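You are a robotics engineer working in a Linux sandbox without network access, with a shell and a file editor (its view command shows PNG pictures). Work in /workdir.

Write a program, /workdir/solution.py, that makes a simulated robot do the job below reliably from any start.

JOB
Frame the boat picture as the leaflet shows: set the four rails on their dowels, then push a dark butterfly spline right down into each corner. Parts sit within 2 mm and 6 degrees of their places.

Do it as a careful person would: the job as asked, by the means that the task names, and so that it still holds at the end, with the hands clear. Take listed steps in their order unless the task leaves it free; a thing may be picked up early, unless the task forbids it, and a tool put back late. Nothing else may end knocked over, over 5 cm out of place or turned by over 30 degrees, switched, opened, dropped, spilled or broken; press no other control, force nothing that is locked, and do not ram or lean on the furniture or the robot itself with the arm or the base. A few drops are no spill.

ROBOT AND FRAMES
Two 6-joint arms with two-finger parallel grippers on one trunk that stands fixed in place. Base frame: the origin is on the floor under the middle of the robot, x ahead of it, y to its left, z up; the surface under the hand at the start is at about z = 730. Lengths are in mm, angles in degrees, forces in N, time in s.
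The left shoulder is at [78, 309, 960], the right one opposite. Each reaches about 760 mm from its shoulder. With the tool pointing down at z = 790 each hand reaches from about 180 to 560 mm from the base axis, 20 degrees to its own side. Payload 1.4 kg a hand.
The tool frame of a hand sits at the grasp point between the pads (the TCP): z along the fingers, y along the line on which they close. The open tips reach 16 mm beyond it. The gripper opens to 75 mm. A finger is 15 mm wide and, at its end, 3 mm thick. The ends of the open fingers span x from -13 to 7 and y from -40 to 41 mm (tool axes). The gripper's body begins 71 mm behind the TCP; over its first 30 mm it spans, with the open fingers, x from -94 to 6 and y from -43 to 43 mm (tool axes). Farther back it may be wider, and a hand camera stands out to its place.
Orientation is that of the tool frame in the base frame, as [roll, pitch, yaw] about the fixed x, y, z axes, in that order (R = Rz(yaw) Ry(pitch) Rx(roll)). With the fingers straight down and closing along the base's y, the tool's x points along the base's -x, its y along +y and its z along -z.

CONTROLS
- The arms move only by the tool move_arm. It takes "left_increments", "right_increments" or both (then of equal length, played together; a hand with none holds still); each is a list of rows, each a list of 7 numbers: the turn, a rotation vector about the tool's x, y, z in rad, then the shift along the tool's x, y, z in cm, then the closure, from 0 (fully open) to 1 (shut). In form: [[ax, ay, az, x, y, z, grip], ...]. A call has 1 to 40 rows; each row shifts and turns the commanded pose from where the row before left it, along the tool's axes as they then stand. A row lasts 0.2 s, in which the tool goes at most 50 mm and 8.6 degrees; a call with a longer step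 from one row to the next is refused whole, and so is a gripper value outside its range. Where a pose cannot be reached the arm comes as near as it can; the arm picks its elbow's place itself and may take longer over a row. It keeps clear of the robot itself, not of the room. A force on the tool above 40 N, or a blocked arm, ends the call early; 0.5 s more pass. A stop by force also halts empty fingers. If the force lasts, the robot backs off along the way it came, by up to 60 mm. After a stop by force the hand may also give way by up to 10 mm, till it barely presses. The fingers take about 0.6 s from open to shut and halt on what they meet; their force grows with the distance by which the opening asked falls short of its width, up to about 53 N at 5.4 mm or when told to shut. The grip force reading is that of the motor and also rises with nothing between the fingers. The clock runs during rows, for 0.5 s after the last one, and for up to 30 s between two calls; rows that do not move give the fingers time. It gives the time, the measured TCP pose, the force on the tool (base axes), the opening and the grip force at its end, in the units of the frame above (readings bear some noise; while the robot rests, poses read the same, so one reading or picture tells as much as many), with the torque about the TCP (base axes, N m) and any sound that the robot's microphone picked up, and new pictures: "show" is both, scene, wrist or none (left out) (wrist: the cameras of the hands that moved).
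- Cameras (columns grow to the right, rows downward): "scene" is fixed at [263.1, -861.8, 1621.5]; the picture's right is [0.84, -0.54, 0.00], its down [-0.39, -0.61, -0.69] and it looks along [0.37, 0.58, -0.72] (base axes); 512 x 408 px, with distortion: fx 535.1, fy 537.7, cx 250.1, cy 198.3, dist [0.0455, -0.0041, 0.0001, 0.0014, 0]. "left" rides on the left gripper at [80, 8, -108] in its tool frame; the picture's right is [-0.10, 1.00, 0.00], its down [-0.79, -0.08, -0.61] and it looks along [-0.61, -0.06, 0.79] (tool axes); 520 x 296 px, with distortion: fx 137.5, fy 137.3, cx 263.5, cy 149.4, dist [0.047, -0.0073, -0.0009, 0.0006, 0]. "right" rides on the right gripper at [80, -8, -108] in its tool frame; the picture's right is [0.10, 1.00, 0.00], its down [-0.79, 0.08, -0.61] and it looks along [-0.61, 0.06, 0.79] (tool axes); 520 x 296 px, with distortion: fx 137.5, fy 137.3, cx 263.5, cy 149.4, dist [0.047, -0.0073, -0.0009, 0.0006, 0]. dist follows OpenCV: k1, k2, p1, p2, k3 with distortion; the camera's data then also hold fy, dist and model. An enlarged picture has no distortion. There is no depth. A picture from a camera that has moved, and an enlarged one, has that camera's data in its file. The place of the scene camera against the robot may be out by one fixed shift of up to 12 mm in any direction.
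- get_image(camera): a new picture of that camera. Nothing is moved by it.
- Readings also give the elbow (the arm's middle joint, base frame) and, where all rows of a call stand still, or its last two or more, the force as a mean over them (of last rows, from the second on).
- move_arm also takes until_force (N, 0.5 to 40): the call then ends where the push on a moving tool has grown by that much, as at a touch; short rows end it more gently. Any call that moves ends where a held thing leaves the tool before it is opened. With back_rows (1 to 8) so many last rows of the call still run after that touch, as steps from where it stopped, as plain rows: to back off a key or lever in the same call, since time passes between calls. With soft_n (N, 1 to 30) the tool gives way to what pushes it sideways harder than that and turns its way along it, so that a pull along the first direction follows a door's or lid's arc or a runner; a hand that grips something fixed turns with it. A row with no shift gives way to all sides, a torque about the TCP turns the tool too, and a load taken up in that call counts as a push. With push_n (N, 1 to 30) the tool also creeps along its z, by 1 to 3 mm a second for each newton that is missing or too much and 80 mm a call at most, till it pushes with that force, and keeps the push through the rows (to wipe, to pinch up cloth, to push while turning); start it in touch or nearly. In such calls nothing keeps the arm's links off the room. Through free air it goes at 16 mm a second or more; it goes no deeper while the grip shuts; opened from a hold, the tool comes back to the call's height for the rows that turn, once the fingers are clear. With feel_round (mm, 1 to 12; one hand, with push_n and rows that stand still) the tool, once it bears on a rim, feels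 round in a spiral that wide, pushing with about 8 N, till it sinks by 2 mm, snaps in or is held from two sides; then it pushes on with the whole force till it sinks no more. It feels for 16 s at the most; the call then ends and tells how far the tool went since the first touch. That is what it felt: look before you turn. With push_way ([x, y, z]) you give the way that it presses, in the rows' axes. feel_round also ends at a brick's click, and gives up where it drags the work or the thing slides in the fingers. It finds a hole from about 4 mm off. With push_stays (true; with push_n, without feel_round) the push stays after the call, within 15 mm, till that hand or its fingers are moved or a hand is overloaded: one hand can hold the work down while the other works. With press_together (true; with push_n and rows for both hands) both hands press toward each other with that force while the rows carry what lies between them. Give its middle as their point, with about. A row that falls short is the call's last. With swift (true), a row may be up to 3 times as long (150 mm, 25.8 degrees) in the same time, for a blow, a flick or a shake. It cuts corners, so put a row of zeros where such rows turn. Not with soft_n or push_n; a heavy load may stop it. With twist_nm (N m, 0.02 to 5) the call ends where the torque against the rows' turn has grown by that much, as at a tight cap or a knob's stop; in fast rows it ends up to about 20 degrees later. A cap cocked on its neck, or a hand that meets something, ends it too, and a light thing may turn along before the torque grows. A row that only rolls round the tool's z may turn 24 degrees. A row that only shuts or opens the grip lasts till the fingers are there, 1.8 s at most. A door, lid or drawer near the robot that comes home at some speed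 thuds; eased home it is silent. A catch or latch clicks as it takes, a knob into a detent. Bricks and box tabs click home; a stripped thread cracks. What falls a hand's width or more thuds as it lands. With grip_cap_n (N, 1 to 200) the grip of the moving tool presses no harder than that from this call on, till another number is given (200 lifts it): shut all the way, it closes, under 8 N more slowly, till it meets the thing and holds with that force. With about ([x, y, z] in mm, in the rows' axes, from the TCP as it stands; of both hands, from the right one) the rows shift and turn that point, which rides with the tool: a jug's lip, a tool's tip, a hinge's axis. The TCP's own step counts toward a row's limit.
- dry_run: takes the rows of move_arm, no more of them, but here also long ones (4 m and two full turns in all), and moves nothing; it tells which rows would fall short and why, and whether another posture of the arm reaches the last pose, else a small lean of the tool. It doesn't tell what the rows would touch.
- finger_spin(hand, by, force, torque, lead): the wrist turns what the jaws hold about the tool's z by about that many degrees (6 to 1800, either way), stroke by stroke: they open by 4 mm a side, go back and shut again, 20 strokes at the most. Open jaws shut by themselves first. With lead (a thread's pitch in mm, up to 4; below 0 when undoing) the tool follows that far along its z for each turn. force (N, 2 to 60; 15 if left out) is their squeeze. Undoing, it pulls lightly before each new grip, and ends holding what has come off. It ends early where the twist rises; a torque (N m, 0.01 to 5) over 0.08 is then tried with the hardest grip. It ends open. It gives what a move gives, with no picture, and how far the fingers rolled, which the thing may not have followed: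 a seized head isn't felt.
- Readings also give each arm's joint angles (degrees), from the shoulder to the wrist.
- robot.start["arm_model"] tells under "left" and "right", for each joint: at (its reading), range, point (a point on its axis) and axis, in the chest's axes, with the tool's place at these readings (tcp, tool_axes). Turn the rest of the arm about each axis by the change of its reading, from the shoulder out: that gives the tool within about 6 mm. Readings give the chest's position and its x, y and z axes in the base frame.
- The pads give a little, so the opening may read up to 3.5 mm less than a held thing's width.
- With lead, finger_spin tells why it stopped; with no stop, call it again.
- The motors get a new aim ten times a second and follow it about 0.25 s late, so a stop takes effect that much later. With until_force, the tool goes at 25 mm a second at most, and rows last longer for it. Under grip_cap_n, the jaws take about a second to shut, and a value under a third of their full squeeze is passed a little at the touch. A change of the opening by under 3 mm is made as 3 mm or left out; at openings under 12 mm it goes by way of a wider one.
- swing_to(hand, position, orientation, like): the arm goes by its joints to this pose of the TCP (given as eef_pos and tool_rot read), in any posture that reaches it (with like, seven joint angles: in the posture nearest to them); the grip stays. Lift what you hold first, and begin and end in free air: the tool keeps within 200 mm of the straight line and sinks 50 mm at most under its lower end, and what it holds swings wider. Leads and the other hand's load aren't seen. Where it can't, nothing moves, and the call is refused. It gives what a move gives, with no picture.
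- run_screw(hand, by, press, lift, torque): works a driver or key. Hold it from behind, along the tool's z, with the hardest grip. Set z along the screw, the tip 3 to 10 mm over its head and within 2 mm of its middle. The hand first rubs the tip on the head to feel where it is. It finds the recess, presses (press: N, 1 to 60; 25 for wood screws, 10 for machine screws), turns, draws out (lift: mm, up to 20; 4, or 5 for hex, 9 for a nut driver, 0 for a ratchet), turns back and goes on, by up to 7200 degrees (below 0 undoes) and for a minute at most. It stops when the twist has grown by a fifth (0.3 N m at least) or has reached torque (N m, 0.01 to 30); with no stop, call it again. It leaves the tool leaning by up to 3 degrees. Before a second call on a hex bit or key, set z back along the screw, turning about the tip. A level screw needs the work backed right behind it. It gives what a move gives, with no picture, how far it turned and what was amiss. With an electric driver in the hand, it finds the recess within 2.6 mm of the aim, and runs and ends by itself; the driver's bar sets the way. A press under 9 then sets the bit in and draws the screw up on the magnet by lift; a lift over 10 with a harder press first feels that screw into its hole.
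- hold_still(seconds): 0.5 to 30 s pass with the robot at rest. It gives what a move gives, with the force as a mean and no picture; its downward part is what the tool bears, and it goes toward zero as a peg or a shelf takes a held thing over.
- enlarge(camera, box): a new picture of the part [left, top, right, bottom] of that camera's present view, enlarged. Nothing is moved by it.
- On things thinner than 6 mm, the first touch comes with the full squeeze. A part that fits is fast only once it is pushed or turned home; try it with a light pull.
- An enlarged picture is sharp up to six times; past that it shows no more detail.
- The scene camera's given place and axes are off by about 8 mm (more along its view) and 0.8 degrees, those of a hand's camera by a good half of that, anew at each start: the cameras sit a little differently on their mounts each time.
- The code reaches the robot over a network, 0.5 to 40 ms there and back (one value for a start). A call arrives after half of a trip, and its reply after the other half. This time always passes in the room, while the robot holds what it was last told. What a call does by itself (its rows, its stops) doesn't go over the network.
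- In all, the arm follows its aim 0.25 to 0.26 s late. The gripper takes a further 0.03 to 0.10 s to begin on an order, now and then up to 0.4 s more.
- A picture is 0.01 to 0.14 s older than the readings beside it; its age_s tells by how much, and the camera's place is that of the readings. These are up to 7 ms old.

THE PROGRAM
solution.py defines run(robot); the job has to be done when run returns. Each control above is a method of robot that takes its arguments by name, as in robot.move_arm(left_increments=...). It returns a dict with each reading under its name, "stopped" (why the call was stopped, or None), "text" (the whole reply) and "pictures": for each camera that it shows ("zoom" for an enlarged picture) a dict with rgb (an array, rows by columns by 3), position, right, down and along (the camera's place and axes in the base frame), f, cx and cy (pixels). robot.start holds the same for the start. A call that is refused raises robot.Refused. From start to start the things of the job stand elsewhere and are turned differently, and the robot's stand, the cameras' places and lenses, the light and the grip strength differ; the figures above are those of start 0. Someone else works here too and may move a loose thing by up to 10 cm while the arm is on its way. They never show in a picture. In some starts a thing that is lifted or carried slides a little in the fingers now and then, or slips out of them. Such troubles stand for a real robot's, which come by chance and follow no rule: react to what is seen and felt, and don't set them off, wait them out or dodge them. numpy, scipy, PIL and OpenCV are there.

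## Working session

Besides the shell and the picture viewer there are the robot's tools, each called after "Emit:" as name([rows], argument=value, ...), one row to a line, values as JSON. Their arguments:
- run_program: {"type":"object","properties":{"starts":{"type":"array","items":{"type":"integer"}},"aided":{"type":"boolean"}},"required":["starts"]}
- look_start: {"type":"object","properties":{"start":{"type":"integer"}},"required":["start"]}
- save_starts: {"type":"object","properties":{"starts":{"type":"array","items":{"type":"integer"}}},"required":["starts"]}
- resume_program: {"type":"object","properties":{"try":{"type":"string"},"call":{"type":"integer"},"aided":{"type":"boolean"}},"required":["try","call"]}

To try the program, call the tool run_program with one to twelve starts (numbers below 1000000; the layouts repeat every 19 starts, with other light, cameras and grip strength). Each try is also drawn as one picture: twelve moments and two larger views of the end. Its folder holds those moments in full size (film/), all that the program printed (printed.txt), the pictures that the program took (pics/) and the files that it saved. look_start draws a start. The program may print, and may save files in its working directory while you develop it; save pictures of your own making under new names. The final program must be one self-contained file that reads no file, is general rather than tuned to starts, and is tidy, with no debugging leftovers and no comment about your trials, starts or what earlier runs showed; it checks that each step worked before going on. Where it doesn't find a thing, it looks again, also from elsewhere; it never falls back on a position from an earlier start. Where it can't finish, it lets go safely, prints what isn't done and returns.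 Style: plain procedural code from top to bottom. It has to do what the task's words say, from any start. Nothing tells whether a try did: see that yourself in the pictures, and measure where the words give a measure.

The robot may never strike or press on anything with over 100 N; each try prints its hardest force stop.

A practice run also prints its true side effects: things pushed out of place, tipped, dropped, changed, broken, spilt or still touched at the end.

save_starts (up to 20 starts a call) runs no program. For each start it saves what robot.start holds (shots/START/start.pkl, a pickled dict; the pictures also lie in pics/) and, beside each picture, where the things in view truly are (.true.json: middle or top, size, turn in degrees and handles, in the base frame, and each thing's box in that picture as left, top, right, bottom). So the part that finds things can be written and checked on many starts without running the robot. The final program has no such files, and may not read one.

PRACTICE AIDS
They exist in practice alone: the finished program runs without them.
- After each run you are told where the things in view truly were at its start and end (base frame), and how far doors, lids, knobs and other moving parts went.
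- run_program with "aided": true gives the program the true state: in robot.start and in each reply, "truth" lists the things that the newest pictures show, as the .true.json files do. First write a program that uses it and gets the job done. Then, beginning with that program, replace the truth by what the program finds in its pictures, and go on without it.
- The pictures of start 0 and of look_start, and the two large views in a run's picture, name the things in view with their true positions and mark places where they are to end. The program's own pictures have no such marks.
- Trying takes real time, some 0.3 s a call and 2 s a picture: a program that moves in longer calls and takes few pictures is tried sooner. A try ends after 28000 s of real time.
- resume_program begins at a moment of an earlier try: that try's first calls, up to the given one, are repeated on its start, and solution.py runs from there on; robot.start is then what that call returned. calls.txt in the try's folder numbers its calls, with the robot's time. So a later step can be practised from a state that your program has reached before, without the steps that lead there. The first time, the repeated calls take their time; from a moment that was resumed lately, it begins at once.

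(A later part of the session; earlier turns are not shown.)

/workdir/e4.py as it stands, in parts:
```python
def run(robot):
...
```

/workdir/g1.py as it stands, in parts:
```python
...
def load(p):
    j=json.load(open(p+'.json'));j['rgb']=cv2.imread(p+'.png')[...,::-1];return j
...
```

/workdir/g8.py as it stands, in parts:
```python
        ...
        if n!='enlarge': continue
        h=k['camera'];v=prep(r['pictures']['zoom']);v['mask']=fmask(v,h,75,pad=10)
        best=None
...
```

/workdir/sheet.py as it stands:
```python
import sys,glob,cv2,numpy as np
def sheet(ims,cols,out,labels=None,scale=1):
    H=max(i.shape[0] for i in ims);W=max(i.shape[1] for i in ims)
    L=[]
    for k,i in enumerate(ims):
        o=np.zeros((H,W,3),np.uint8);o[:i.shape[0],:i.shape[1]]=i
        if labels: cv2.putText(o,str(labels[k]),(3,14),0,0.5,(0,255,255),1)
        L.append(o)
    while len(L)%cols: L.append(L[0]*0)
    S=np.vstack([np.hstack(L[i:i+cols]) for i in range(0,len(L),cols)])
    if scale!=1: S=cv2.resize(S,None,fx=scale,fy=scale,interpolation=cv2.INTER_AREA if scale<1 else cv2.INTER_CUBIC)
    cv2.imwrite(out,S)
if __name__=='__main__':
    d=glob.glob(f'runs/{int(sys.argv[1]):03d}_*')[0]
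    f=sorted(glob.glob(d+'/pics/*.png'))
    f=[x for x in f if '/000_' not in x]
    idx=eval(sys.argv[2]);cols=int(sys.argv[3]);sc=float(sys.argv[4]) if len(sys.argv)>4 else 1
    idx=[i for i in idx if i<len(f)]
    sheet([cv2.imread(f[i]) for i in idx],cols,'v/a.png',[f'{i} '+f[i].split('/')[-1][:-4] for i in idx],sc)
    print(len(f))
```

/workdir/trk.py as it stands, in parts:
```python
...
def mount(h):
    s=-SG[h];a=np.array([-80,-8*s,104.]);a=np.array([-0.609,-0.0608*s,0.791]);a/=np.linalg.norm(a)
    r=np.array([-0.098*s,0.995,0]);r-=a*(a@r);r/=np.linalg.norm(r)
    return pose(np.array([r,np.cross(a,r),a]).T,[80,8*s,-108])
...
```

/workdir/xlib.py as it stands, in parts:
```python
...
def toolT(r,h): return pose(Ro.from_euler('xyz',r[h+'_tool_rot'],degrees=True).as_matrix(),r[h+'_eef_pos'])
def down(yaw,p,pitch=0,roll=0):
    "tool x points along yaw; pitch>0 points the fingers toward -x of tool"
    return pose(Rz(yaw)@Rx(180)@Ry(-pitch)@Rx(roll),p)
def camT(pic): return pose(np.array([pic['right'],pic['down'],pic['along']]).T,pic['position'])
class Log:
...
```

```bash
cd /workdir && mkdir -p src && cat > src/a_head.py <<'E'
"""Frame the boat picture: four rails onto their dowels, then a spline into each corner.

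Lengths are in mm and angles in degrees. Poses are 4 x 4 matrices in the base frame.
Everything is found with the hand cameras, by fitting the edges of the parts' shapes.
"""
import itertools
import math
from types import SimpleNamespace

import cv2
import numpy as np
from scipy.ndimage import gaussian_filter1d

HANDS = ("left", "right")
SIDE = {"left": 1, "right": -1}

# The robot and all that is learnt about the scene during one run.
W = SimpleNamespace()


# ---------------------------------------------------------------- poses

def rx(deg):
    c, s = math.cos(math.radians(deg)), math.sin(math.radians(deg))
    return np.array([[1, 0, 0], [0, c, -s], [0, s, c]])


def ry(deg):
    c, s = math.cos(math.radians(deg)), math.sin(math.radians(deg))
    return np.array([[c, 0, s], [0, 1, 0], [-s, 0, c]])


def rz(deg):
    c, s = math.cos(math.radians(deg)), math.sin(math.radians(deg))
    return np.array([[c, -s, 0], [s, c, 0], [0, 0, 1]])


def pose(R=None, p=(0, 0, 0)):
    T = np.eye(4)
    if R is not None:
        T[:3, :3] = R
    T[:3, 3] = p
    return T


def inv(T):
    return pose(T[:3, :3].T, -T[:3, :3].T @ T[:3, 3])


def apply(T, points):
    return np.asarray(points, float) @ T[:3, :3].T + T[:3, 3]


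def shifted(T, by):
    return pose(T[:3, :3], T[:3, 3] + by)


def raised(T, by):
    return shifted(T, (0, 0, by))


def from_vector(v):
    """Pose from a shift and a rotation vector (rad)."""
    return pose(cv2.Rodrigues(np.array(v[3:], float))[0], v[:3])


def to_vector(T):
    R = T[:3, :3]
    axis = np.array([R[2, 1] - R[1, 2], R[0, 2] - R[2, 0], R[1, 0] - R[0, 1]]) / 2
    sine = np.linalg.norm(axis)
    return np.r_[T[:3, 3], axis * math.atan2(sine, (np.trace(R) - 1) / 2) / max(sine, 1e-12)]


def apart(A, B):
    """Distance and angle between two poses."""
    cosine = (np.trace(A[:3, :3].T @ B[:3, :3]) - 1) / 2
    return np.linalg.norm(A[:3, 3] - B[:3, 3]), math.degrees(math.acos(np.clip(cosine, -1, 1)))


def bearing(v):
    return math.degrees(math.atan2(v[1], v[0]))


def tilt(v):
    """Angle between a line and the vertical."""
    return math.degrees(math.atan2(math.hypot(v[0], v[1]), abs(v[2])))


def unit(v):
    return np.asarray(v, float) / max(np.linalg.norm(v), 1e-9)


def pointing_down(yaw, pitch=0, roll=0):
    """Tool axes with x along yaw; a positive pitch brings the camera's side down."""
    return rz(yaw) @ rx(180) @ ry(-pitch) @ rx(roll)


E
cat > src/b_arm.py <<'E'
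# ---------------------------------------------------------------- arms

UPPER_ARM, FOREARM, WRIST = 264.0, np.array([-60.0, 0, 245]), 74.0
FLANGE_TO_TCP = np.array([44, 0, 166.3])
FULL_OPENING = 75.0


def arm_base(hand):
    return W.chest + (60, 300 * SIDE[hand], 0)


def forward(hand, q):
    """Tool pose for the six joint angles."""
    R = rz(q[0])
    p = arm_base(hand) + R[:, 0] * 20
    R = R @ ry(q[1])
    p = p + R[:, 2] * UPPER_ARM
    R = R @ ry(q[2])
    p = p + R @ FOREARM
    R = R @ ry(q[3])
    p = p + R[:, 2] * WRIST
    R = R @ rx(q[4]) @ rz(q[5])
    return pose(R, p + R @ FLANGE_TO_TCP)


def joints_for(hand, T):
    """Joint angles for a tool pose; beyond the arm's length the elbow's angle goes on falling."""
    w = T[:3, 3] - T[:3, :3] @ FLANGE_TO_TCP - arm_base(hand)
    swing = bearing(w)
    M = rz(-swing) @ T[:3, :3]
    dip = math.atan2(M[0, 2], M[2, 2]) % (2 * math.pi)
    u = math.hypot(w[0], w[1]) - 20 - WRIST * math.sin(dip)
    v = w[2] - WRIST * math.cos(dip)
    fore = math.hypot(FOREARM[0], FOREARM[2])
    cosine = (u * u + v * v - UPPER_ARM ** 2 - fore ** 2) / (2 * UPPER_ARM * fore)
    bend = math.acos(max(cosine, -1)) if cosine < 1 else 1 - cosine
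    shoulder = math.atan2(u, v) - math.atan2(fore * math.sin(bend), UPPER_ARM + fore * math.cos(bend))
    elbow = bend + math.atan2(-FOREARM[0], FOREARM[2])
    side = math.asin(max(-1, min(1, -M[1, 2])))
    return np.r_[swing, np.degrees([shoulder, elbow, dip - shoulder - elbow, side, math.atan2(M[1, 0], M[1, 1])])]


def slack(hand, T):
    """How many degrees the joints have to spare at a pose; below zero it is out of reach."""
    q = joints_for(hand, T) - W.offset[hand]
    return min(q[2] - 29, 150 - q[2], 85 - abs(q[3]), 70 - abs(q[4]), 115 - abs(q[5]))


def call(name, **arguments):
    reply = getattr(W.robot, name)(**arguments)
    if "t" in reply:
        W.now = reply
    return reply


def read_pose(hand):
    roll, pitch, yaw = W.now[hand + "_tool_rot"]
    return pose(rz(yaw) @ ry(pitch) @ rx(roll), W.now[hand + "_eef_pos"])


def read_joints(hand):
    a, s = W.now[hand + "_joint angles"], -SIDE[hand]
    return np.array([s * a[0], a[1], a[3], a[4], s * (a[5] - 90), s * a[6]])


def corrected(hand, read, q, offset):
    return forward(hand, q + offset) @ inv(forward(hand, q)) @ read


def tool_pose(hand):
    """Where the tool truly is: the reading, corrected by the joints' zero offsets."""
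    return corrected(hand, read_pose(hand), read_joints(hand), W.offset[hand])


def aimed_pose(hand):
    return forward(hand, joints_for(hand, W.aim[hand]) + W.offset[hand])


def opening(hand):
    return W.now[hand + "_gripper_width"]


def play(hand, aims, rest=1, **options):
    """Command the aims row by row. False if the robot stopped early."""
    rows, at = [], W.aim[hand]
    for aim in aims:
        v = to_vector(inv(at) @ aim)
        rows.append([*map(float, v[3:]), *map(float, v[:3] / 10), W.closure[hand]])
        at = aim
    rows += [[0.0] * 6 + [W.closure[hand]]] * rest
    for first in range(0, len(rows), 40):
        reply = call("move_arm", **{hand + "_increments": rows[first:first + 40]}, **options)
        if reply["stopped"]:
            call("hold_still", seconds=0.5)
            W.aim[hand] = read_pose(hand)
            return False
    W.aim[hand] = at
    return True


def path_to(hand, start, goal, speed):
    """Aims along the straight line to a goal, with the wrist turning the way its joints allow."""
    q0, q1 = joints_for(hand, start), joints_for(hand, goal)
    count = max(1, math.ceil(apart(start, goal)[0] / speed))
    while True:
        aims = []
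        for s in np.arange(1, count) / count:
            by_joints = forward(hand, q0 + s * (q1 - q0))
            straight = pose(by_joints[:3, :3], start[:3, 3] + s * (goal[:3, 3] - start[:3, 3]))
            aims.append(straight if joints_for(hand, straight)[2] > 22 else by_joints)
        aims.append(goal)
        steps = [apart(a, b) for a, b in zip([start] + aims, aims)]
        excess = max(max(d / 45, angle / min(7.5, speed / 4 + 1)) for d, angle in steps)
        if excess <= 1 or count > 150:
            return aims
        count = math.ceil(count * excess)


def move(hand, *goals, speed=30, rest=1):
    """Take the tool through the goals, at so many mm a row."""
    aims = [W.aim[hand]]
    for goal in goals:
        aims += path_to(hand, aims[-1], forward(hand, joints_for(hand, goal) - W.offset[hand]), speed)
    return play(hand, aims[1:], rest)


def nudge(hand, goal, gain=1.0):
    """Shift the aim by what the tool still lacks to a goal nearby."""
    lack = to_vector(inv(tool_pose(hand)) @ goal)
    aim = W.aim[hand] @ from_vector(gain * lack)
    return play(hand, path_to(hand, W.aim[hand], aim, 6))


def settle(hand, goal, within=1.0):
    """Make up for friction and sag until the tool is at a goal in free air."""
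    for _ in range(4):
        distance, angle = apart(tool_pose(hand), goal)
        if distance < within and angle < within:
            break
        nudge(hand, goal, 0.8)


def set_opening(hand, width):
    W.closure[hand] = float(np.clip(1 - width / FULL_OPENING, 0, 1))
    play(hand, [], rest=3)


E
cat > src/c_cam.py <<'E'
# ---------------------------------------------------------------- pictures and edge fitting

ANY, DARK, YELLOW = 0, 1, 2      # kinds of edge: any contrast, dark inside, yellow inside
CAMERA_AT = np.array([80.0, 0, -108])

# Corners of a finger in the tool frame, with y counted outward from its pad.
FINGER_OUTLINE = np.array([(-49.1, 1.8, -35), (-10.4, -0.3, 11.8), (3.6, 0.1, 16), (4.5, 2.9, 16),
                           (5.1, 7.6, -12.6), (5.5, 23.9, -52)])
FINGER_HULL = np.vstack([FINGER_OUTLINE, [(5.5, 0, -64), (5.5, 27, -64), (-70, 0, -64), (-10.4, 3, 11.8)]])
PALM_HULL = np.array([(x, y, z) for x in (7, -94) for y in (-52, 52) for z in (-57, -75)], float)


def camera_pose(picture):
    return pose(np.array([picture["right"], picture["down"], picture["along"]]).T, picture["position"])


def finger(points, sign, width):
    return (points + (0, width / 2, 0)) * (1, sign, 1)


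def pixels(view, points):
    """Pixels of points that are given in the camera's frame."""
    return points[:, :2] / np.maximum(points[:, 2:], 1) * view.f + view.centre


def project(view, points):
    return pixels(view, apply(inv(view.T), points))


def cast(view, pixel, z):
    """Where the ray through a pixel meets the level z."""
    ray = view.T[:3, :3] @ np.r_[(pixel - view.centre) / view.f, 1]
    return view.T[:3, 3] + ray * (z - view.T[2, 3]) / min(ray[2], -1e-3)


def fill_hull(mask, points):
    corners = cv2.convexHull(np.round(np.clip(points, -5000, 5000) * 8).astype(np.int32))
    cv2.fillConvexPoly(mask, corners, 1, shift=3)


def snap(hand, points):
    """An enlarged picture from a hand's camera that holds the given points."""
    raw, tool = W.robot.start["pictures"][hand], tool_pose(hand)
    height, width = raw["rgb"].shape[:2]
    seen = apply(inv(tool @ W.remount[hand] @ W.mount[hand]), points)
    flat = seen[:, :2] / np.maximum(seen[:, 2:], 10)
    flat *= 1 + 0.04 * np.minimum((flat ** 2).sum(1, keepdims=True), 2)
    spots = np.clip(flat * raw["f"] + (raw["cx"], raw["cy"]), 0, (width, height))
    size = np.array([width, height]) * np.clip((np.ptp(spots, axis=0) / (width, height)).max(), 1 / 6, 0.8)
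    corner = np.clip((spots.min(0) + spots.max(0) - size) / 2, 0, (width, height) - size)
    box = [int(round(v)) for v in (*corner, *(corner + size))]
    picture = call("enlarge", camera=hand, box=box)["pictures"]["zoom"]
    view = SimpleNamespace(hand=hand, rgb=picture["rgb"], f=picture["f"], width=opening(hand),
                           centre=np.array([picture["cx"], picture["cy"]]) - 0.5,
                           light=(picture["rgb"].astype(np.float32) / 255) ** 2.2,
                           read=read_pose(hand), joints=read_joints(hand), tool=tool,
                           in_tool=W.remount[hand] @ inv(read_pose(hand)) @ camera_pose(picture))
    view.T = tool @ view.in_tool
    view.covered = np.zeros(view.rgb.shape[:2], np.uint8)
    for hull in (finger(FINGER_HULL, 1, view.width), finger(FINGER_HULL, -1, view.width), PALM_HULL):
        fill_hull(view.covered, pixels(view, apply(inv(view.in_tool), hull)))
    view.covered = cv2.dilate(view.covered, np.ones((7, 7), np.uint8))
    return view


def line(a, b, spacing, kind=ANY, trim=1.0):
    """Edge samples from a to b: rows of point, direction and kind."""
    a, b = np.array(a, float), np.array(b, float)
    length = np.linalg.norm(b - a)
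    count = max(1, round((length - 2 * trim) / spacing))
    along = trim + (np.arange(count) + 0.5) / count * (length - 2 * trim)
    way = (b - a) / length
    return np.c_[a + along[:, None] * way, np.tile(way, (count, 1)), np.full(count, kind)]


def ring(polygon, z, spacing, kind=ANY, trim=1.0):
    return np.vstack([line((*a, z), (*b, z), spacing, kind, trim)
                      for a, b in zip(polygon, np.roll(polygon, -1, 0))])


def arc(centre, radius, z, angles, kind):
    c, s, zero = np.cos(angles), np.sin(angles), 0 * angles
    return np.c_[centre[0] + radius * c, centre[1] + radius * s, zero + z, -s, c, zero, zero + kind]


def rectangle(a, b, centre=(0, 0)):
    return np.array([(-a, -b), (a, -b), (a, b), (-a, b)], float) + centre


def prism_corners(polygon, low, high):
    return np.array([(*corner, z) for z in (low, high) for corner in polygon])


def hidden(points, eye, polygon, low, high):
    """Which points an upright prism hides from the eye."""
    def cross(a, b):
        return a[..., 0] * b[..., 1] - a[..., 1] * b[..., 0]

    ray = eye - points
    rise = np.where(abs(ray[:, 2]) < 1e-6, 1e-6, ray[:, 2])
    ta, tb = (low + 0.05 - points[:, 2]) / rise, (high - 0.05 - points[:, 2]) / rise
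    t0 = np.maximum(np.minimum(ta, tb), 0.6 / np.linalg.norm(ray, axis=1))
    t1 = np.minimum(np.maximum(ta, tb), 1)
    u = polygon[None] - (points[:, :2] + t0[:, None] * ray[:, :2])[:, None]
    v = np.roll(u, -1, 1)
    e = ((t1 - t0)[:, None] * ray[:, :2])[:, None]
    crosses = (cross(e, u) * cross(e, v) < 0) & (cross(u, v) * cross(u - e, v - e) < 0)
    spans = ((u[..., 1] > 0) != (v[..., 1] > 0)) & (cross(u, v) * (v[..., 1] - u[..., 1]) > 0)
    return (t1 > t0) & (crosses.any(1) | (spans.sum(1) % 2 == 1))


def find_edges(view, in_camera, samples, reach):
    """Search across each sample for its edge. Gives the samples in sight and, for each,
    the edge's pixel, the edge's normal and a weight that is zero where none was found."""
    height, width = view.covered.shape
    seen = apply(in_camera, samples[:, :3])
    at = pixels(view, seen)
    whole = np.clip(at, 0, (width - 1, height - 1)).astype(int)
    keep = (seen[:, 2] > 20) & (at > 3).all(1) & (at < (width - 4, height - 4)).all(1)
    keep &= view.covered[whole[:, 1], whole[:, 0]] == 0
    samples, at = samples[keep], at[keep]
    if not len(samples):
        return samples, at, at, np.zeros(0)
    way = pixels(view, apply(in_camera, samples[:, :3] + 0.1 * samples[:, 3:6])) - at
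    way /= np.linalg.norm(way, axis=1, keepdims=True) + 1e-9
    normal = np.c_[-way[:, 1], way[:, 0]]
    across = np.arange(-int(reach) - 3, int(reach) + 3.1, 0.5)
    profile = 0
    for k in (-1, 0, 1):
        grid = ((at + k * way)[:, None] + across[None, :, None] * normal[:, None]).astype(np.float32)
        profile += cv2.remap(view.light, grid, None, cv2.INTER_LINEAR, borderMode=cv2.BORDER_REPLICATE) / 3

    def slope(values):
        d = 2 * gaussian_filter1d(values, 1.4, axis=1, order=1, mode="nearest")
        kind = samples[:, 6:7]
        return np.where(kind == DARK, d.mean(2),
                        np.where(kind == YELLOW, d[..., 2], np.sqrt((d * d).mean(2))))

    sharp, strength = slope(profile), slope(np.sqrt(profile ** (1 / 2.2) * 255 + 4))
    peak = np.zeros(sharp.shape, bool)
    peak[:, 1:-1] = (sharp[:, 1:-1] >= sharp[:, :-2]) & (sharp[:, 1:-1] > sharp[:, 2:])
    merit = np.sqrt(np.maximum(strength, 0)) * np.exp(-(across / reach) ** 2)
    merit *= peak & (abs(across) <= reach) & (strength > 0.08)
    i, j = np.arange(len(samples)), np.clip(merit.argmax(1), 1, len(across) - 2)
    a, b, c = sharp[i, j - 1], sharp[i, j], sharp[i, j + 1]
    shift = across[j] + 0.25 * (a - c) / np.minimum(a - 2 * b + c, -1e-6)
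    weight = np.where(merit.max(1) > 0, np.minimum(strength[i, j] / 0.5, 1), 0)
    return samples, at + normal * shift[:, None], normal, weight


def fit(views, edges, T, reach, spread=(20, 20, 20, 10, 10, 10), blockers=(), expected=None):
    """Move the pose T until a shape's edges lie on those in the views.

    edges(view, eye, coarse) gives the shape's edges that show from an eye in its own frame;
    reach is how far off T may be, in mm; spread says how far the pose may stray from the
    expected one along and about its own axes; blockers are prisms in front, with their poses.
    """
    expected = T if expected is None else expected
    prior = np.diag(1 / np.r_[spread[:3], np.radians(spread[3:])] ** 2)
    scales = [view.f / np.linalg.norm(view.T[:3, 3] - T[:3, 3]) for view in views]
    reaches = [reach]
    while reaches[-1] * max(scales) > 2:
        reaches.append(reaches[-1] * 0.7)
    for reach in [reach] + reaches + [0]:
        matches = []
        for view, scale in zip(views, scales):
            samples = edges(view, apply(inv(T), view.T[:3, 3]), reach > 2.5)
            for place, prism in blockers:
                samples = samples[~hidden(apply(inv(place) @ T, samples[:, :3]),
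                                          apply(inv(place), view.T[:3, 3]), *prism)]
            search = max(2.0, reach * scale)
            matches.append((view, search, *find_edges(view, inv(view.T) @ T, samples, search)))
        for step in range(4):
            normal_matrix, pull = prior.copy(), -prior @ to_vector(inv(expected) @ T)
            hits = total = 0
            for view, search, samples, found, normal, weight in matches:
                in_camera = inv(view.T) @ T
                seen = apply(in_camera, samples[:, :3])
                miss = ((found - pixels(view, seen)) * normal).sum(1)
                gradient = np.c_[normal, -(normal * seen[:, :2]).sum(1) / seen[:, 2]] * view.f / seen[:, 2:]
                gradient = gradient @ in_camera[:3, :3]
                J = np.c_[gradient, np.cross(samples[:, :3], gradient)]
                scatter = max(0.5, search * 0.5 * 0.7 ** step)
                trust = weight / (1 + (miss / scatter) ** 2) ** 2 / max(1, scatter) ** 2
                normal_matrix += J.T @ (J * trust[:, None])
                pull += J.T @ (miss * trust)
                hits += ((abs(miss) < 1) & (weight > 0)).sum()
                total += len(miss)
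            T = T @ from_vector(np.linalg.solve(normal_matrix, pull))
    return SimpleNamespace(T=T, score=hits / max(total, 20), hits=hits, certainty=normal_matrix)


def top_down(view, image, z, corner, shape, cell):
    """An image of the view laid onto the level z: rows go along y, columns along x."""
    lens = np.array([[view.f, 0, view.centre[0]], [0, view.f, view.centre[1]], [0, 0, 1]])
    plane = np.array([[cell, 0, corner[0]], [0, cell, corner[1]], [0, 0, z], [0, 0, 1]])
    in_camera = inv(view.T)[:3] @ plane
    laid = cv2.warpPerspective(image, lens @ in_camera, shape[::-1],
                               flags=cv2.INTER_LINEAR | cv2.WARP_INVERSE_MAP)
    rows, columns = np.ogrid[:shape[0], :shape[1]]
    laid[in_camera[2, 0] * columns + in_camera[2, 1] * rows + in_camera[2, 2] < 20] = 0
    return laid


E
```

```text
(no output)
```

```bash
cd /workdir && python3 - <<'E'
import pickle,numpy as np,cv2
from xlib import *
from sheet import sheet
for s in (0,5,10):
    d=pickle.load(open(f'shots/{s}/start.pkl','rb'))
    for h in('left','right'):
        p=d['pictures'][h]
        print(s,h,(inv(toolT(d,h))@camT(p)).round(3)[:3].tolist(),{k:v for k,v in p.items() if k not in('rgb','position','right','down','along')})
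ims=[cv2.imread(f'shots/{s}/pics/000_scene.png') for s in (1,3,4,9,12,13)]
sheet(ims,3,'v/a.png')
E
```

```text
0 left [[-0.098, -0.787, -0.609, 79.867], [0.995, -0.076, -0.061, 8.564], [0.001, -0.612, 0.791, -107.94]] {'f': 137.5, 'cx': 263.5, 'cy': 149.4, 'fy': 137.3, 'dist': array([ 0.05, -0.01, -0.  ,  0.  ,  0.  ]), 'model': 'radial', 'age_s': 0.043}
0 right [[0.098, -0.787, -0.609, 79.693], [0.995, 0.078, 0.06, -7.963], [-0.0, -0.612, 0.791, -107.813]] {'f': 137.5, 'cx': 263.5, 'cy': 149.4, 'fy': 137.3, 'dist': array([ 0.05, -0.01, -0.  ,  0.  ,  0.  ]), 'model': 'radial', 'age_s': 0.021}
5 left [[-0.099, -0.786, -0.611, 80.036], [0.995, -0.079, -0.059, 8.394], [-0.002, -0.614, 0.79, -108.103]] {'f': 137.5, 'cx': 263.5, 'cy': 149.4, 'fy': 137.3, 'dist': array([ 0.05, -0.01, -0.  ,  0.  ,  0.  ]), 'model': 'radial', 'age_s': 0.04}
5 right [[0.098, -0.786, -0.611, 79.51], [0.995, 0.077, 0.06, -7.864], [-0.0, -0.614, 0.789, -107.686]] {'f': 137.5, 'cx': 263.5, 'cy': 149.4, 'fy': 137.3, 'dist': array([ 0.05, -0.01, -0.  ,  0.  ,  0.  ]), 'model': 'radial', 'age_s': 0.016}
10 left [[-0.096, -0.788, -0.608, 79.964], [0.995, -0.076, -0.058, 8.242], [-0.0, -0.611, 0.792, -107.712]] {'f': 137.5, 'cx': 263.5, 'cy': 149.4, 'fy': 137.3, 'dist': array([ 0.05, -0.01, -0.  ,  0.  ,  0.  ]), 'model': 'radial', 'age_s': 0.03}
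10 right [[0.098, -0.788, -0.608, 79.496], [0.995, 0.078, 0.06, -7.692], [0.0, -0.611, 0.791, -107.946]] {'f': 137.5, 'cx': 263.5, 'cy': 149.4, 'fy': 137.3, 'dist': array([ 0.05, -0.01, -0.  ,  0.  ,  0.  ]), 'model': 'radial', 'age_s': 0.051}
```

View /workdir/v/a.png

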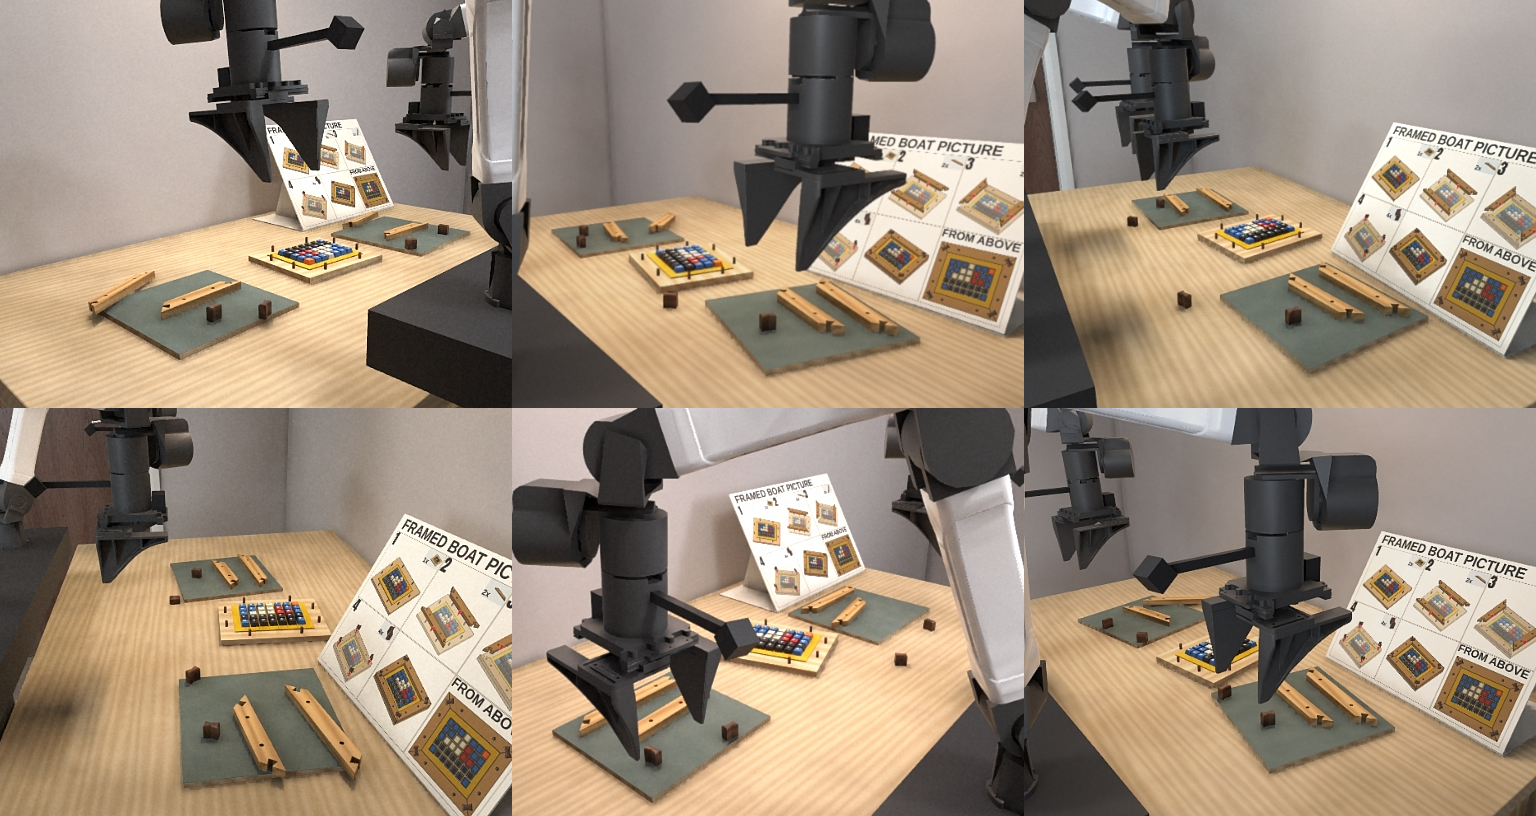

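```bash
cd /workdir && python3 - <<'E'
s=open('src/c_cam.py').read()
s=s.replace('''    raw, tool = W.robot.start["pictures"][hand], tool_pose(hand)
    height, width = raw["rgb"].shape[:2]
    seen = apply(inv(tool @ W.remount[hand] @ W.mount[hand]), points)''','''    raw = W.robot.start["pictures"][hand]
    height, width = raw["rgb"].shape[:2]
    seen = apply(inv(tool_pose(hand) @ W.mount[hand]), points)''')
s=s.replace('''                           read=read_pose(hand), joints=read_joints(hand), tool=tool,
                           in_tool=W.remount[hand] @ inv(read_pose(hand)) @ camera_pose(picture))
    view.T = tool @ view.in_tool
''','''                           read=camera_pose(picture) @ inv(W.given_mount[hand]), joints=read_joints(hand))
    view.tool = corrected(hand, view.read, view.joints, W.offset[hand])
    view.T = view.tool @ W.mount[hand]
''')
s=s.replace("apply(inv(view.in_tool), hull)","apply(inv(W.mount[hand]), hull)")
s=s.replace("CAMERA_AT = np.array([80.0, 0, -108])\n","")
open('src/c_cam.py','w').write(s)
E
cat > src/d_shapes.py <<'E'
# ---------------------------------------------------------------- shapes

# The picture's frame lies in the middle of its base's top, with x along the long sides.
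BASE, BASE_THICKNESS, BASE_HEIGHT = (110, 91), 11, 13
MAT, MAT_TOP = (82, 63.2), 2.2
KEY_PITCH, KEY_TOP, KEY_BLOCK = 19.24, 12.85, (66.5, 47.5)
DOWEL_RADIUS, DOWEL_TOP = 2.95, 14.5
DOWELS = np.array([(sx * x, sy * y) for x, y in ((52, 77), (96, 33)) for sx in (1, -1) for sy in (1, -1)], float)
BOARD_HEIGHT = 9

MAT_EDGES = ring(rectangle(*MAT), MAT_TOP, 3, YELLOW)
BASE_EDGES = np.vstack([ring(rectangle(*BASE), z, 4) for z in (0, -BASE_THICKNESS)])
KEY_EDGES = np.vstack([ring(rectangle(6.52, 6.94, (i * KEY_PITCH, j * KEY_PITCH)), KEY_TOP, 4, trim=2)
                       for i in range(-3, 4) for j in range(-2, 3)])


def dowel_edges(centre, eye):
    facing = math.atan2(eye[1] - centre[1], eye[0] - centre[0])
    a, b = (centre + DOWEL_RADIUS * np.array([math.cos(t), math.sin(t)])
            for t in (facing + math.pi / 2, facing - math.pi / 2))
    fan, top = np.linspace(-0.8, 0.8, 5), DOWEL_TOP - 1.9
    return np.vstack([line((*a, 0), (*a, top), 2, DARK), line((*b, top), (*b, 0), 2, DARK),
                      arc(centre, DOWEL_RADIUS, 0, facing + fan, DARK)])


def picture_edges(view, eye, coarse):
    samples = [MAT_EDGES]
    if not coarse:
        samples += [BASE_EDGES, KEY_EDGES] + [dowel_edges(centre, eye) for centre in DOWELS]
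    samples = np.vstack(samples)
    samples = samples[~hidden(samples[:, :3], eye, rectangle(*BASE), -BASE_THICKNESS, 0)]
    return samples[~hidden(samples[:, :3], eye, rectangle(64, 45), 0, KEY_TOP - 0.5)]


def finger_edges(view, eye, coarse):
    samples = []
    for sign in (1, -1):
        corners = finger(FINGER_OUTLINE, sign, view.width)
        for a, b, count in zip(corners, corners[1:], (20, 6, 6, 14, 20)):
            length = np.linalg.norm(a - b)
            samples.append(line(*((a, b) if sign < 0 else (b, a)), 0.8 * length / count, DARK, 0.1 * length))
    return np.vstack(samples)


E
cat > src/e_look.py <<'E'
# ---------------------------------------------------------------- looking and calibrating

STAND_FRONT = 185        # the hands stay ahead of the robot's own stand
FAR_LIMIT = 610          # and, when only looking, short of what stands at the back of the table
MAP_CORNER, MAP_CELL, MAP_SHAPE = np.array([120.0, -760]), 2.0, (760, 390)


def other(hand):
    return HANDS[hand == HANDS[0]]


def rest_pose(hand):
    return pose(pointing_down(180 + 25 * SIDE[hand]), (300, 470 * SIDE[hand], W.table + 200))


def travel(hand, goal, speed=35):
    """Go to a pose by way of a height that clears everything on the table."""
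    if apart(aimed_pose(other(hand)), rest_pose(other(hand)))[0] > 30:
        stow(other(hand))
    return glide(hand, goal, speed)


def glide(hand, goal, speed):
    start, floor = aimed_pose(hand), W.table + 75
    goals = []
    if np.linalg.norm((goal - start)[:2, 3]) > 12 or apart(start, goal)[1] > 8:
        goals = [raised(T, floor - T[2, 3]) for T in (start, goal) if T[2, 3] < floor - 1]
    return move(hand, *goals, goal, speed=speed, rest=2)


def stow(hand):
    glide(hand, rest_pose(hand), 40)


def viewpoints(hand, point, distance):
    """Reachable tool poses that show a point above the fingertips, the steepest views first."""
    outward = bearing(point - arm_base(hand))
    found = []
    for turn, pitch, roll in itertools.product(range(-90, 91, 30), range(-30, 41, 10), range(-30, 31, 10)):
        R = pointing_down(outward + 180 + turn, pitch, roll)
        ray = R @ unit((-0.33, 0, 1))
        T = pose(R, point - distance * ray - R @ W.mount[hand][:3, 3])
        if (T[2, 3] > W.table + 65 and STAND_FRONT + 70 < T[0, 3] < FAR_LIMIT
                and T[1, 3] * SIDE[hand] > -170 and slack(hand, T) > 2):
            found.append((tilt(ray) + 0.08 * abs(turn) + 0.25 * abs(roll) + 0.1 * abs(pitch), T))
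    return [T for _, T in sorted(found, key=lambda entry: entry[0])]


def square(point, radius):
    return np.array(point, float) + prism_corners(rectangle(radius, radius), 0, 0)


def colours(view):
    """Masks of the view's yellow and green."""
    red, green, blue = np.moveaxis(cv2.GaussianBlur(view.rgb, (0, 0), 0.8).astype(np.float32) + 4, 2, 0)
    free = view.covered == 0
    return SimpleNamespace(yellow=free & (blue < 0.5 * green) & (green > 0.68 * red) & (red > 70),
                           green=free & (green > 0.96 * red) & (green > 0.98 * blue) & (green > 45))


def spot_picture(view):
    """The picture's rough pose, from the ring of yellow mat round the keys."""
    z = W.table + BASE_HEIGHT
    yellow = top_down(view, colours(view).yellow.astype(np.float32), z + MAT_TOP, MAP_CORNER, MAP_SHAPE, MAP_CELL)
    around = np.dstack(np.meshgrid(*[np.arange(-65, 66) * MAP_CELL] * 2))
    best, found = 250, None
    for yaw in range(0, 180, 4):
        local = abs(around @ rz(yaw)[:2, :2])
        on_mat, on_base = (local < np.add(MAT, 1)).all(2), (local < np.add(BASE, -8)).all(2)
        stencil = on_mat * 2.0 - on_base - 1.5 * (local < np.add(KEY_BLOCK, -4)).all(2)
        _, match, _, at = cv2.minMaxLoc(cv2.filter2D(yellow, -1, stencil.astype(np.float32),
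                                                     borderType=cv2.BORDER_CONSTANT))
        if match > best:
            best, found = match, pose(rz(yaw), (*(MAP_CORNER + np.array(at) * MAP_CELL), z))
    return found


def calibrate_camera(hand):
    """Find how the camera sits on the hand from where it sees the fingers."""
    travel(hand, pose(pointing_down(180, -25), (300, 330 * SIDE[hand], W.table + 110)))
    views = []
    for width in (20, 48, FULL_OPENING):
        set_opening(hand, width)
        for depth in (-45, 0):
            corners = [(x, y, z) for x, z in ((9, 22), (0, depth - 10)) for y in (-width / 2 - 12, width / 2 + 12)]
            views.append(snap(hand, apply(tool_pose(hand), corners)))
    for view in views:
        view.T, view.covered = W.given_mount[hand], 0 * view.covered
    result = fit(views, finger_edges, pose(), 12, (6, 6, 6, 0.6, 0.6, 0.6))
    W.mount[hand] = inv(result.T) @ W.given_mount[hand]
    print(hand, "fingers", round(result.score, 2), to_vector(result.T).round(4))
    return result.score > 0.6


def solve_offsets(sightings):
    """Fit the joints' zero offsets and the table's height to sightings of the picture at rest."""
    places = sorted({sighting.place for sighting in sightings})
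    first = [next(s.T for s in sightings if s.place == place) for place in places]
    x = np.r_[W.offset["left"], W.offset["right"], W.table,
              np.ravel([(*T[:2, 3], bearing(T[:, 0])) for T in first])]
    prior = np.r_[[1, 1, 1, 1 / 9, 1 / 4, 1 / 16] * 2, 1 / 4, np.zeros(3 * len(places))]
    usual = np.r_[np.zeros(12), 730, np.zeros(3 * len(places))]

    def miss(x, s):
        arm, place = 6 * HANDS.index(s.view.hand), 13 + 3 * places.index(s.place)
        camera = corrected(s.view.hand, s.view.read, s.view.joints, x[arm:arm + 6]) @ W.mount[s.view.hand]
        picture = pose(rz(x[place + 2]), (x[place], x[place + 1], x[12] + BASE_HEIGHT))
        return to_vector(inv(inv(s.view.T) @ s.T) @ inv(camera) @ picture)

    for _ in range(5):
        normal_matrix, pull, misses = np.diag(prior), prior * (usual - x), []
        for s in sightings:
            e = miss(x, s)
            J = np.array([miss(x + 1e-3 * step, s) - e for step in np.eye(len(x))]).T / 1e-3
            noise = np.linalg.inv(s.certainty) + 0.12 ** 2 * J[:, :12] @ J[:, :12].T
            weight = np.linalg.inv(noise + np.diag([0.3] * 3 + [0.001] * 3) ** 2)
            weight /= 1 + e @ weight @ e / 40
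            normal_matrix += J.T @ weight @ J
            pull -= J.T @ weight @ e
            misses.append(np.linalg.norm(e[:3]))
        x = x + np.linalg.solve(normal_matrix, pull)
    W.offset = {"left": x[:6], "right": x[6:12]}
    W.table = x[12]
    W.picture = pose(rz(x[-1]), (x[-3], x[-2], W.table + BASE_HEIGHT))
    return max(misses)


def picture_corners():
    return apply(W.picture, prism_corners(rectangle(*BASE), -BASE_THICKNESS, DOWEL_TOP))


def fit_picture(view, T, reach):
    return fit([view], picture_edges, T, reach, (30, 30, 30, 8, 8, 15))


def sight_picture(view, place):
    """Fit the picture in a view and keep the result for the calibration."""
    guess = spot_picture(view)
    if guess is None:
        return False
    if W.picture is not None and guess[:3, 0] @ W.picture[:3, 0] < 0:
        guess = guess @ pose(rz(180))
    result = fit_picture(view, guess, 12)
    print("sight", view.hand, round(result.score, 2), result.hits, result.T[:3, 3].round(1))
    if result.score < 0.75 or result.hits < 300:
        return False
    W.sightings.append(SimpleNamespace(view=view, T=result.T, certainty=result.certainty, place=place))
    solve_offsets(W.sightings)
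    return True


def calibrate_arm(hand, count, place):
    """Look at the picture with the wrist in postures as different as it can take."""
    options = [T for distance in (230, 280, 350) for T in viewpoints(hand, W.picture[:3, 3], distance)[:70]]
    postures = np.array([joints_for(hand, T) for T in options]) * (1, 1, 1, 1, 1, 0.7)
    chosen = [0]
    while len(chosen) < count:
        chosen.append(np.linalg.norm(postures[:, None] - postures[chosen], axis=2).min(1).argmax())
    for index in sorted(chosen, key=lambda index: postures[index, 5]):
        travel(hand, options[index])
        sight_picture(snap(hand, square(W.picture[:3, 3], 150)), place)


E
cat > src/z_run.py <<'E'
def start_up(robot):
    W.__dict__.clear()
    W.robot, W.now = robot, robot.start
    W.chest = np.array(robot.start["chest position"], float)
    W.table, W.picture, W.sightings = 730.0, None, []
    W.offset = {hand: np.zeros(6) for hand in HANDS}
    W.aim = {hand: read_pose(hand) for hand in HANDS}
    W.closure = {hand: 0.0 for hand in HANDS}
    W.given_mount = {hand: inv(read_pose(hand)) @ camera_pose(robot.start["pictures"][hand]) for hand in HANDS}
    W.mount = dict(W.given_mount)


def run(robot):
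    start_up(robot)
    for hand in HANDS:
        calibrate_camera(hand)
    for hand in HANDS:
        for x, y in ((580, 40), (450, 0), (700, 0)):
            point = np.array([x, y * SIDE[hand], W.table])
            travel(hand, viewpoints(hand, point, 380)[0])
            if sight_picture(snap(hand, square(point, 260)), 0):
                break
        calibrate_arm(hand, 7, 0)
    print("calib", solve_offsets(W.sightings), W.offset, W.table, W.picture[:3, 3], bearing(W.picture[:, 0]))
    for hand in HANDS[::-1]:
        for x, y in ((330, 110), (480, 140), (640, 170), (640, 430), (480, 400), (330, 380)):
            point = np.array([x, y * SIDE[hand], W.table])
            travel(hand, viewpoints(hand, point, 300)[0])
            VIEWS.append(snap(hand, square(point, 150)))
E
cat > dev_tail.py <<'E'


# ---- development wrapper
import pickle, traceback, time as _time
np.set_printoptions(precision=2, suppress=True, linewidth=160)
VIEWS = []
_run = run
class _Spy:
    def __init__(s, r):
        s.r = r; s.start = r.start; s.Refused = r.Refused; s.log = [('start', {}, r.start)]
    def __getattr__(s, n):
        def f(**k):
            a = getattr(s.r, n)(**k); s.log.append((n, k, a)); return a
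        return f
def run(robot):
    spy = _Spy(robot); t = _time.process_time()
    try:
        _run(spy)
    except Exception:
        traceback.print_exc()
        print(traceback.format_exc()[-600:])
    finally:
        pickle.dump(spy.log, open('log.pkl', 'wb'))
        print('calls', len(spy.log), 'cpu', round(_time.process_time() - t), 't', W.now['t'])
E
cat > mk.sh <<'E'
cat src/*.py > sol.py
cat sol.py dev_tail.py > solution.py
E
cat > replay.py <<'E'
"""offline replay: python3 replay.py RUNDIR"""
import pickle,sys,glob,importlib,numpy as np
class End(BaseException): pass
class Fake:
    class Refused(Exception): pass
    def __init__(s,d,strict=True):
        s.log=pickle.load(open(d+'/log.pkl','rb'));s.start=s.log[0][2];s.i=0
    def __getattr__(s,n):
        def f(**k):
            s.i+=1
            if s.i>=len(s.log): raise End('log ended')
            if s.log[s.i][0]!=n: raise End(f'diverged at {s.i}: {n} vs {s.log[s.i][0]}')
            return s.log[s.i][2]
        return f
def rundir(no,start=None): return glob.glob(f'/workdir/runs/{int(no):03d}_start{start if start is not None else "*"}')[0]
if __name__=='__main__':
    import solution as S
    try: S._run(Fake(rundir(*sys.argv[1:3])))
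    except End as e: print(e)
E
sh mk.sh && python3 -c "import solution"
```

```text
(no output)
```

Emit:
run_program(starts=[5,2], aided=true)

```text
start 5: the program ran to its end; ended at 196 s after 87 calls; force stops 0; side effects: none; picture: runs/007_start5/film.png
truly, at the start (base frame, mm): boat picture middle [516.0, 19.0, 744.0], turned -90.0 degrees; long rail middle [646.0, 333.0, 746.0], turned 59.0 degrees; short rail middle [488.0, 391.0, 746.0], turned -173.0 degrees; butterfly spline middle [437.0, 295.0, 751.0], turned -23.0 degrees; butterfly spline middle [416.0, 203.0, 751.0], turned 46.0 degrees; long rail middle [604.0, -277.0, 746.0], turned 90.0 degrees; short rail middle [529.0, -267.0, 746.0], turned 93.0 degrees; butterfly spline middle [424.0, -181.0, 751.0], turned 69.0 degrees; butterfly spline middle [454.0, -297.0, 751.0], turned -5.0 degrees; left rail board middle [523.0, 297.0, 734.0], turned -96.0 degrees; right rail board middle [524.0, -277.0, 734.0], turned -90.0 degrees
truly, at the end (base frame, mm): boat picture middle [516.0, 19.0, 744.0], turned -90.0 degrees; long rail middle [646.0, 333.0, 746.0], turned 59.0 degrees; short rail middle [488.0, 391.0, 746.0], turned -173.0 degrees; butterfly spline middle [437.0, 295.0, 751.0], turned -23.0 degrees; butterfly spline middle [416.0, 203.0, 751.0], turned 46.0 degrees; long rail middle [604.0, -277.0, 746.0], turned 90.0 degrees; short rail middle [529.0, -267.0, 746.0], turned 93.0 degrees; butterfly spline middle [424.0, -181.0, 751.0], turned 69.0 degrees; butterfly spline middle [454.0, -297.0, 751.0], turned -5.0 degrees; left rail board middle [523.0, 297.0, 734.0], turned -96.0 degrees; right rail board middle [524.0, -277.0, 734.0], turned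 -90.0 degrees
left fingers 0.94 [-3.05 -3.06  1.08  0.01  0.01  0.  ]
right fingers 0.98 [-0.95 -5.12  1.65 -0.    0.01  0.  ]
sight left 0.89 686 [517.1  23.4 738.1]
sight left 0.93 779 [516.7  14.5 744.7]
sight left 0.93 683 [512.6  11.9 742.5]
sight left 0.91 682 [513.9  13.7 743.2]
sight left 0.87 712 [515.3  11.5 745.8]
sight left 0.96 809 [515.5  14.7 744.9]
sight left 0.91 810 [515.4  14.5 743.1]
sight left 0.91 759 [511.5  11.3 742.5]
sight right 0.9 635 [523.5  30.6 751.1]
sight right 0.91 760 [514.9  14.2 741.7]
sight right 0.95 744 [513.2  14.5 745.6]
sight right 0.92 690 [515.1  13.4 743.8]
sight right 0.9 729 [517.3  13.  744.5]
sight right 0.9 747 [513.   12.7 738.7]
sight right 0.9 798 [517.3  11.3 745.2]
sight right 0.93 776 [515.2  14.7 742.2]
calib 4.289578994569831 {'left': array([ 0.09,  0.02,  0.24, -0.13,  1.04, -2.86]), 'right': array([-0.29,  0.68, -0.26,  1.42,  0.68, -5.08])} 730.163630262608 [515.62  14.24 743.16] 89.78194129373807
calls 88 cpu 15 t 195.5

start 2: the program ran to its end; ended at 124 s after 72 calls; force stops 0; side effects: none; picture: runs/007_start2/film.png
truly, at the start (base frame, mm): boat picture middle [714.0, 91.0, 744.0], turned -84.0 degrees; long rail middle [694.0, 408.0, 745.0], turned 75.0 degrees; short rail middle [569.0, 378.0, 746.0], turned -95.0 degrees; butterfly spline middle [499.0, 419.0, 751.0], turned -88.0 degrees; butterfly spline middle [482.0, 302.0, 751.0], turned -62.0 degrees; long rail middle [646.0, -264.0, 746.0], turned -64.0 degrees; short rail middle [548.0, -194.0, 746.0], turned -88.0 degrees; butterfly spline middle [463.0, -168.0, 751.0], turned -51.0 degrees; butterfly spline middle [465.0, -217.0, 751.0], turned -75.0 degrees; left rail board middle [566.0, 389.0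, 734.0], turned -98.0 degrees; right rail board middle [560.0, -217.0, 734.0], turned -93.0 degrees
truly, at the end (base frame, mm): boat picture middle [714.0, 91.0, 744.0], turned -84.0 degrees; long rail middle [694.0, 408.0, 745.0], turned 75.0 degrees; short rail middle [569.0, 378.0, 746.0], turned -95.0 degrees; butterfly spline middle [499.0, 419.0, 751.0], turned -88.0 degrees; butterfly spline middle [482.0, 302.0, 751.0], turned -62.0 degrees; long rail middle [646.0, -264.0, 746.0], turned -64.0 degrees; short rail middle [548.0, -194.0, 746.0], turned -88.0 degrees; butterfly spline middle [463.0, -168.0, 751.0], turned -51.0 degrees; butterfly spline middle [465.0, -217.0, 751.0], turned -75.0 degrees; right rail board middle [560.0, -217.0, 734.0], turned -93.0 degrees; framing leaflet middle [861.0, -312.0, 863.0], turned -93.0 degrees; left rail board middle [566.0, 389.0, 734.0], turned -98.0 degrees

sight left 0.94 811 [728.7 103.3 743.4]
sight left 0.88 684 [726.   99.9 742.8]
sight left 0.94 749 [726.8 100.  741.7]
sight left 0.86 713 [726.2  95.5 743.4]
sight left 0.86 731 [725.7  95.7 740.1]
sight left 0.88 750 [725.   92.6 742.6]
sight left 0.9 749 [724.8  95.1 739.3]
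sight right 0.88 741 [717.4  94.9 751.1]
sight right 0.9 799 [718.7  68.7 743.9]
sight right 0.85 720 [719.3  75.7 744.2]
sight right 0.82 638 [720.9  71.4 742. ]
sight right 0.84 672 [720.7  71.2 742.8]
sight right 0.79 655 [720.5  74.3 743.3]
sight right 0.81 635 [720.5  69.7 741.1]
sight right 0.91 763 [718.9  74.1 740.3]
calib 5.97673423251962 {'left': array([-1.84, -0.02,  0.37, -2.71, -1.56,  1.15]), 'right': array([-0.74,  0.76, -0.44,  1.37,  1.65, -2.69])} 729.354340627914 [719.61  74.6  742.35] 95.00246224027791
Traceback (most recent call last):
  File "solution.py", line 701, in run
    _run(spy)
    ~~~~^^^^^
  File "solution.py", line 682, in run
    travel(hand, viewpoints(hand, point, 300)[0])
    ~~~~~~^^^^^^^^^^^^^^^^^^^^^^^^^^^^^^^^^^^^^^^
  File "solution.py", line 511, in travel
    return glide(hand, goal, speed)
  File "solution.py", line 519, in glide
    return move(hand, *goals, goal, speed=speed, rest=2)
  File "solution.py", line 221, in move
    return play(hand, aims[1:], rest)
  File "solution.py", line 189, in play
    reply = call("move_arm", **{hand + "_increments": rows[first:first + 40]}, **options)
  File "solution.py", line 147, in call
    reply = getattr(W.robot, name)(**arguments)
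  File "solution.py", line 696, in f
    a = getattr(s.r, n)(**k); s.log.append((n, k, a)); return a
Refused: row 19 steps farther than a row can; nothing moved
 play(hand, aims[1:], rest)
  File "solution.py", line 189, in play
    reply = call("move_arm", **{hand + "_increments": rows[first:first + 40]}, **options)
  File "solution.py", line 147, in call
    reply = getattr(W.robot, name)(**arguments)
  File "solution.py", line 696, in f
    a = getattr(s.r, n)(**k); s.log.append((n, k, a)); return a
           ~~~~~~~~~~~~^^
Refused: row 19 steps farther than a row can; nothing moved

calls 72 cpu 17 t 123.6
```

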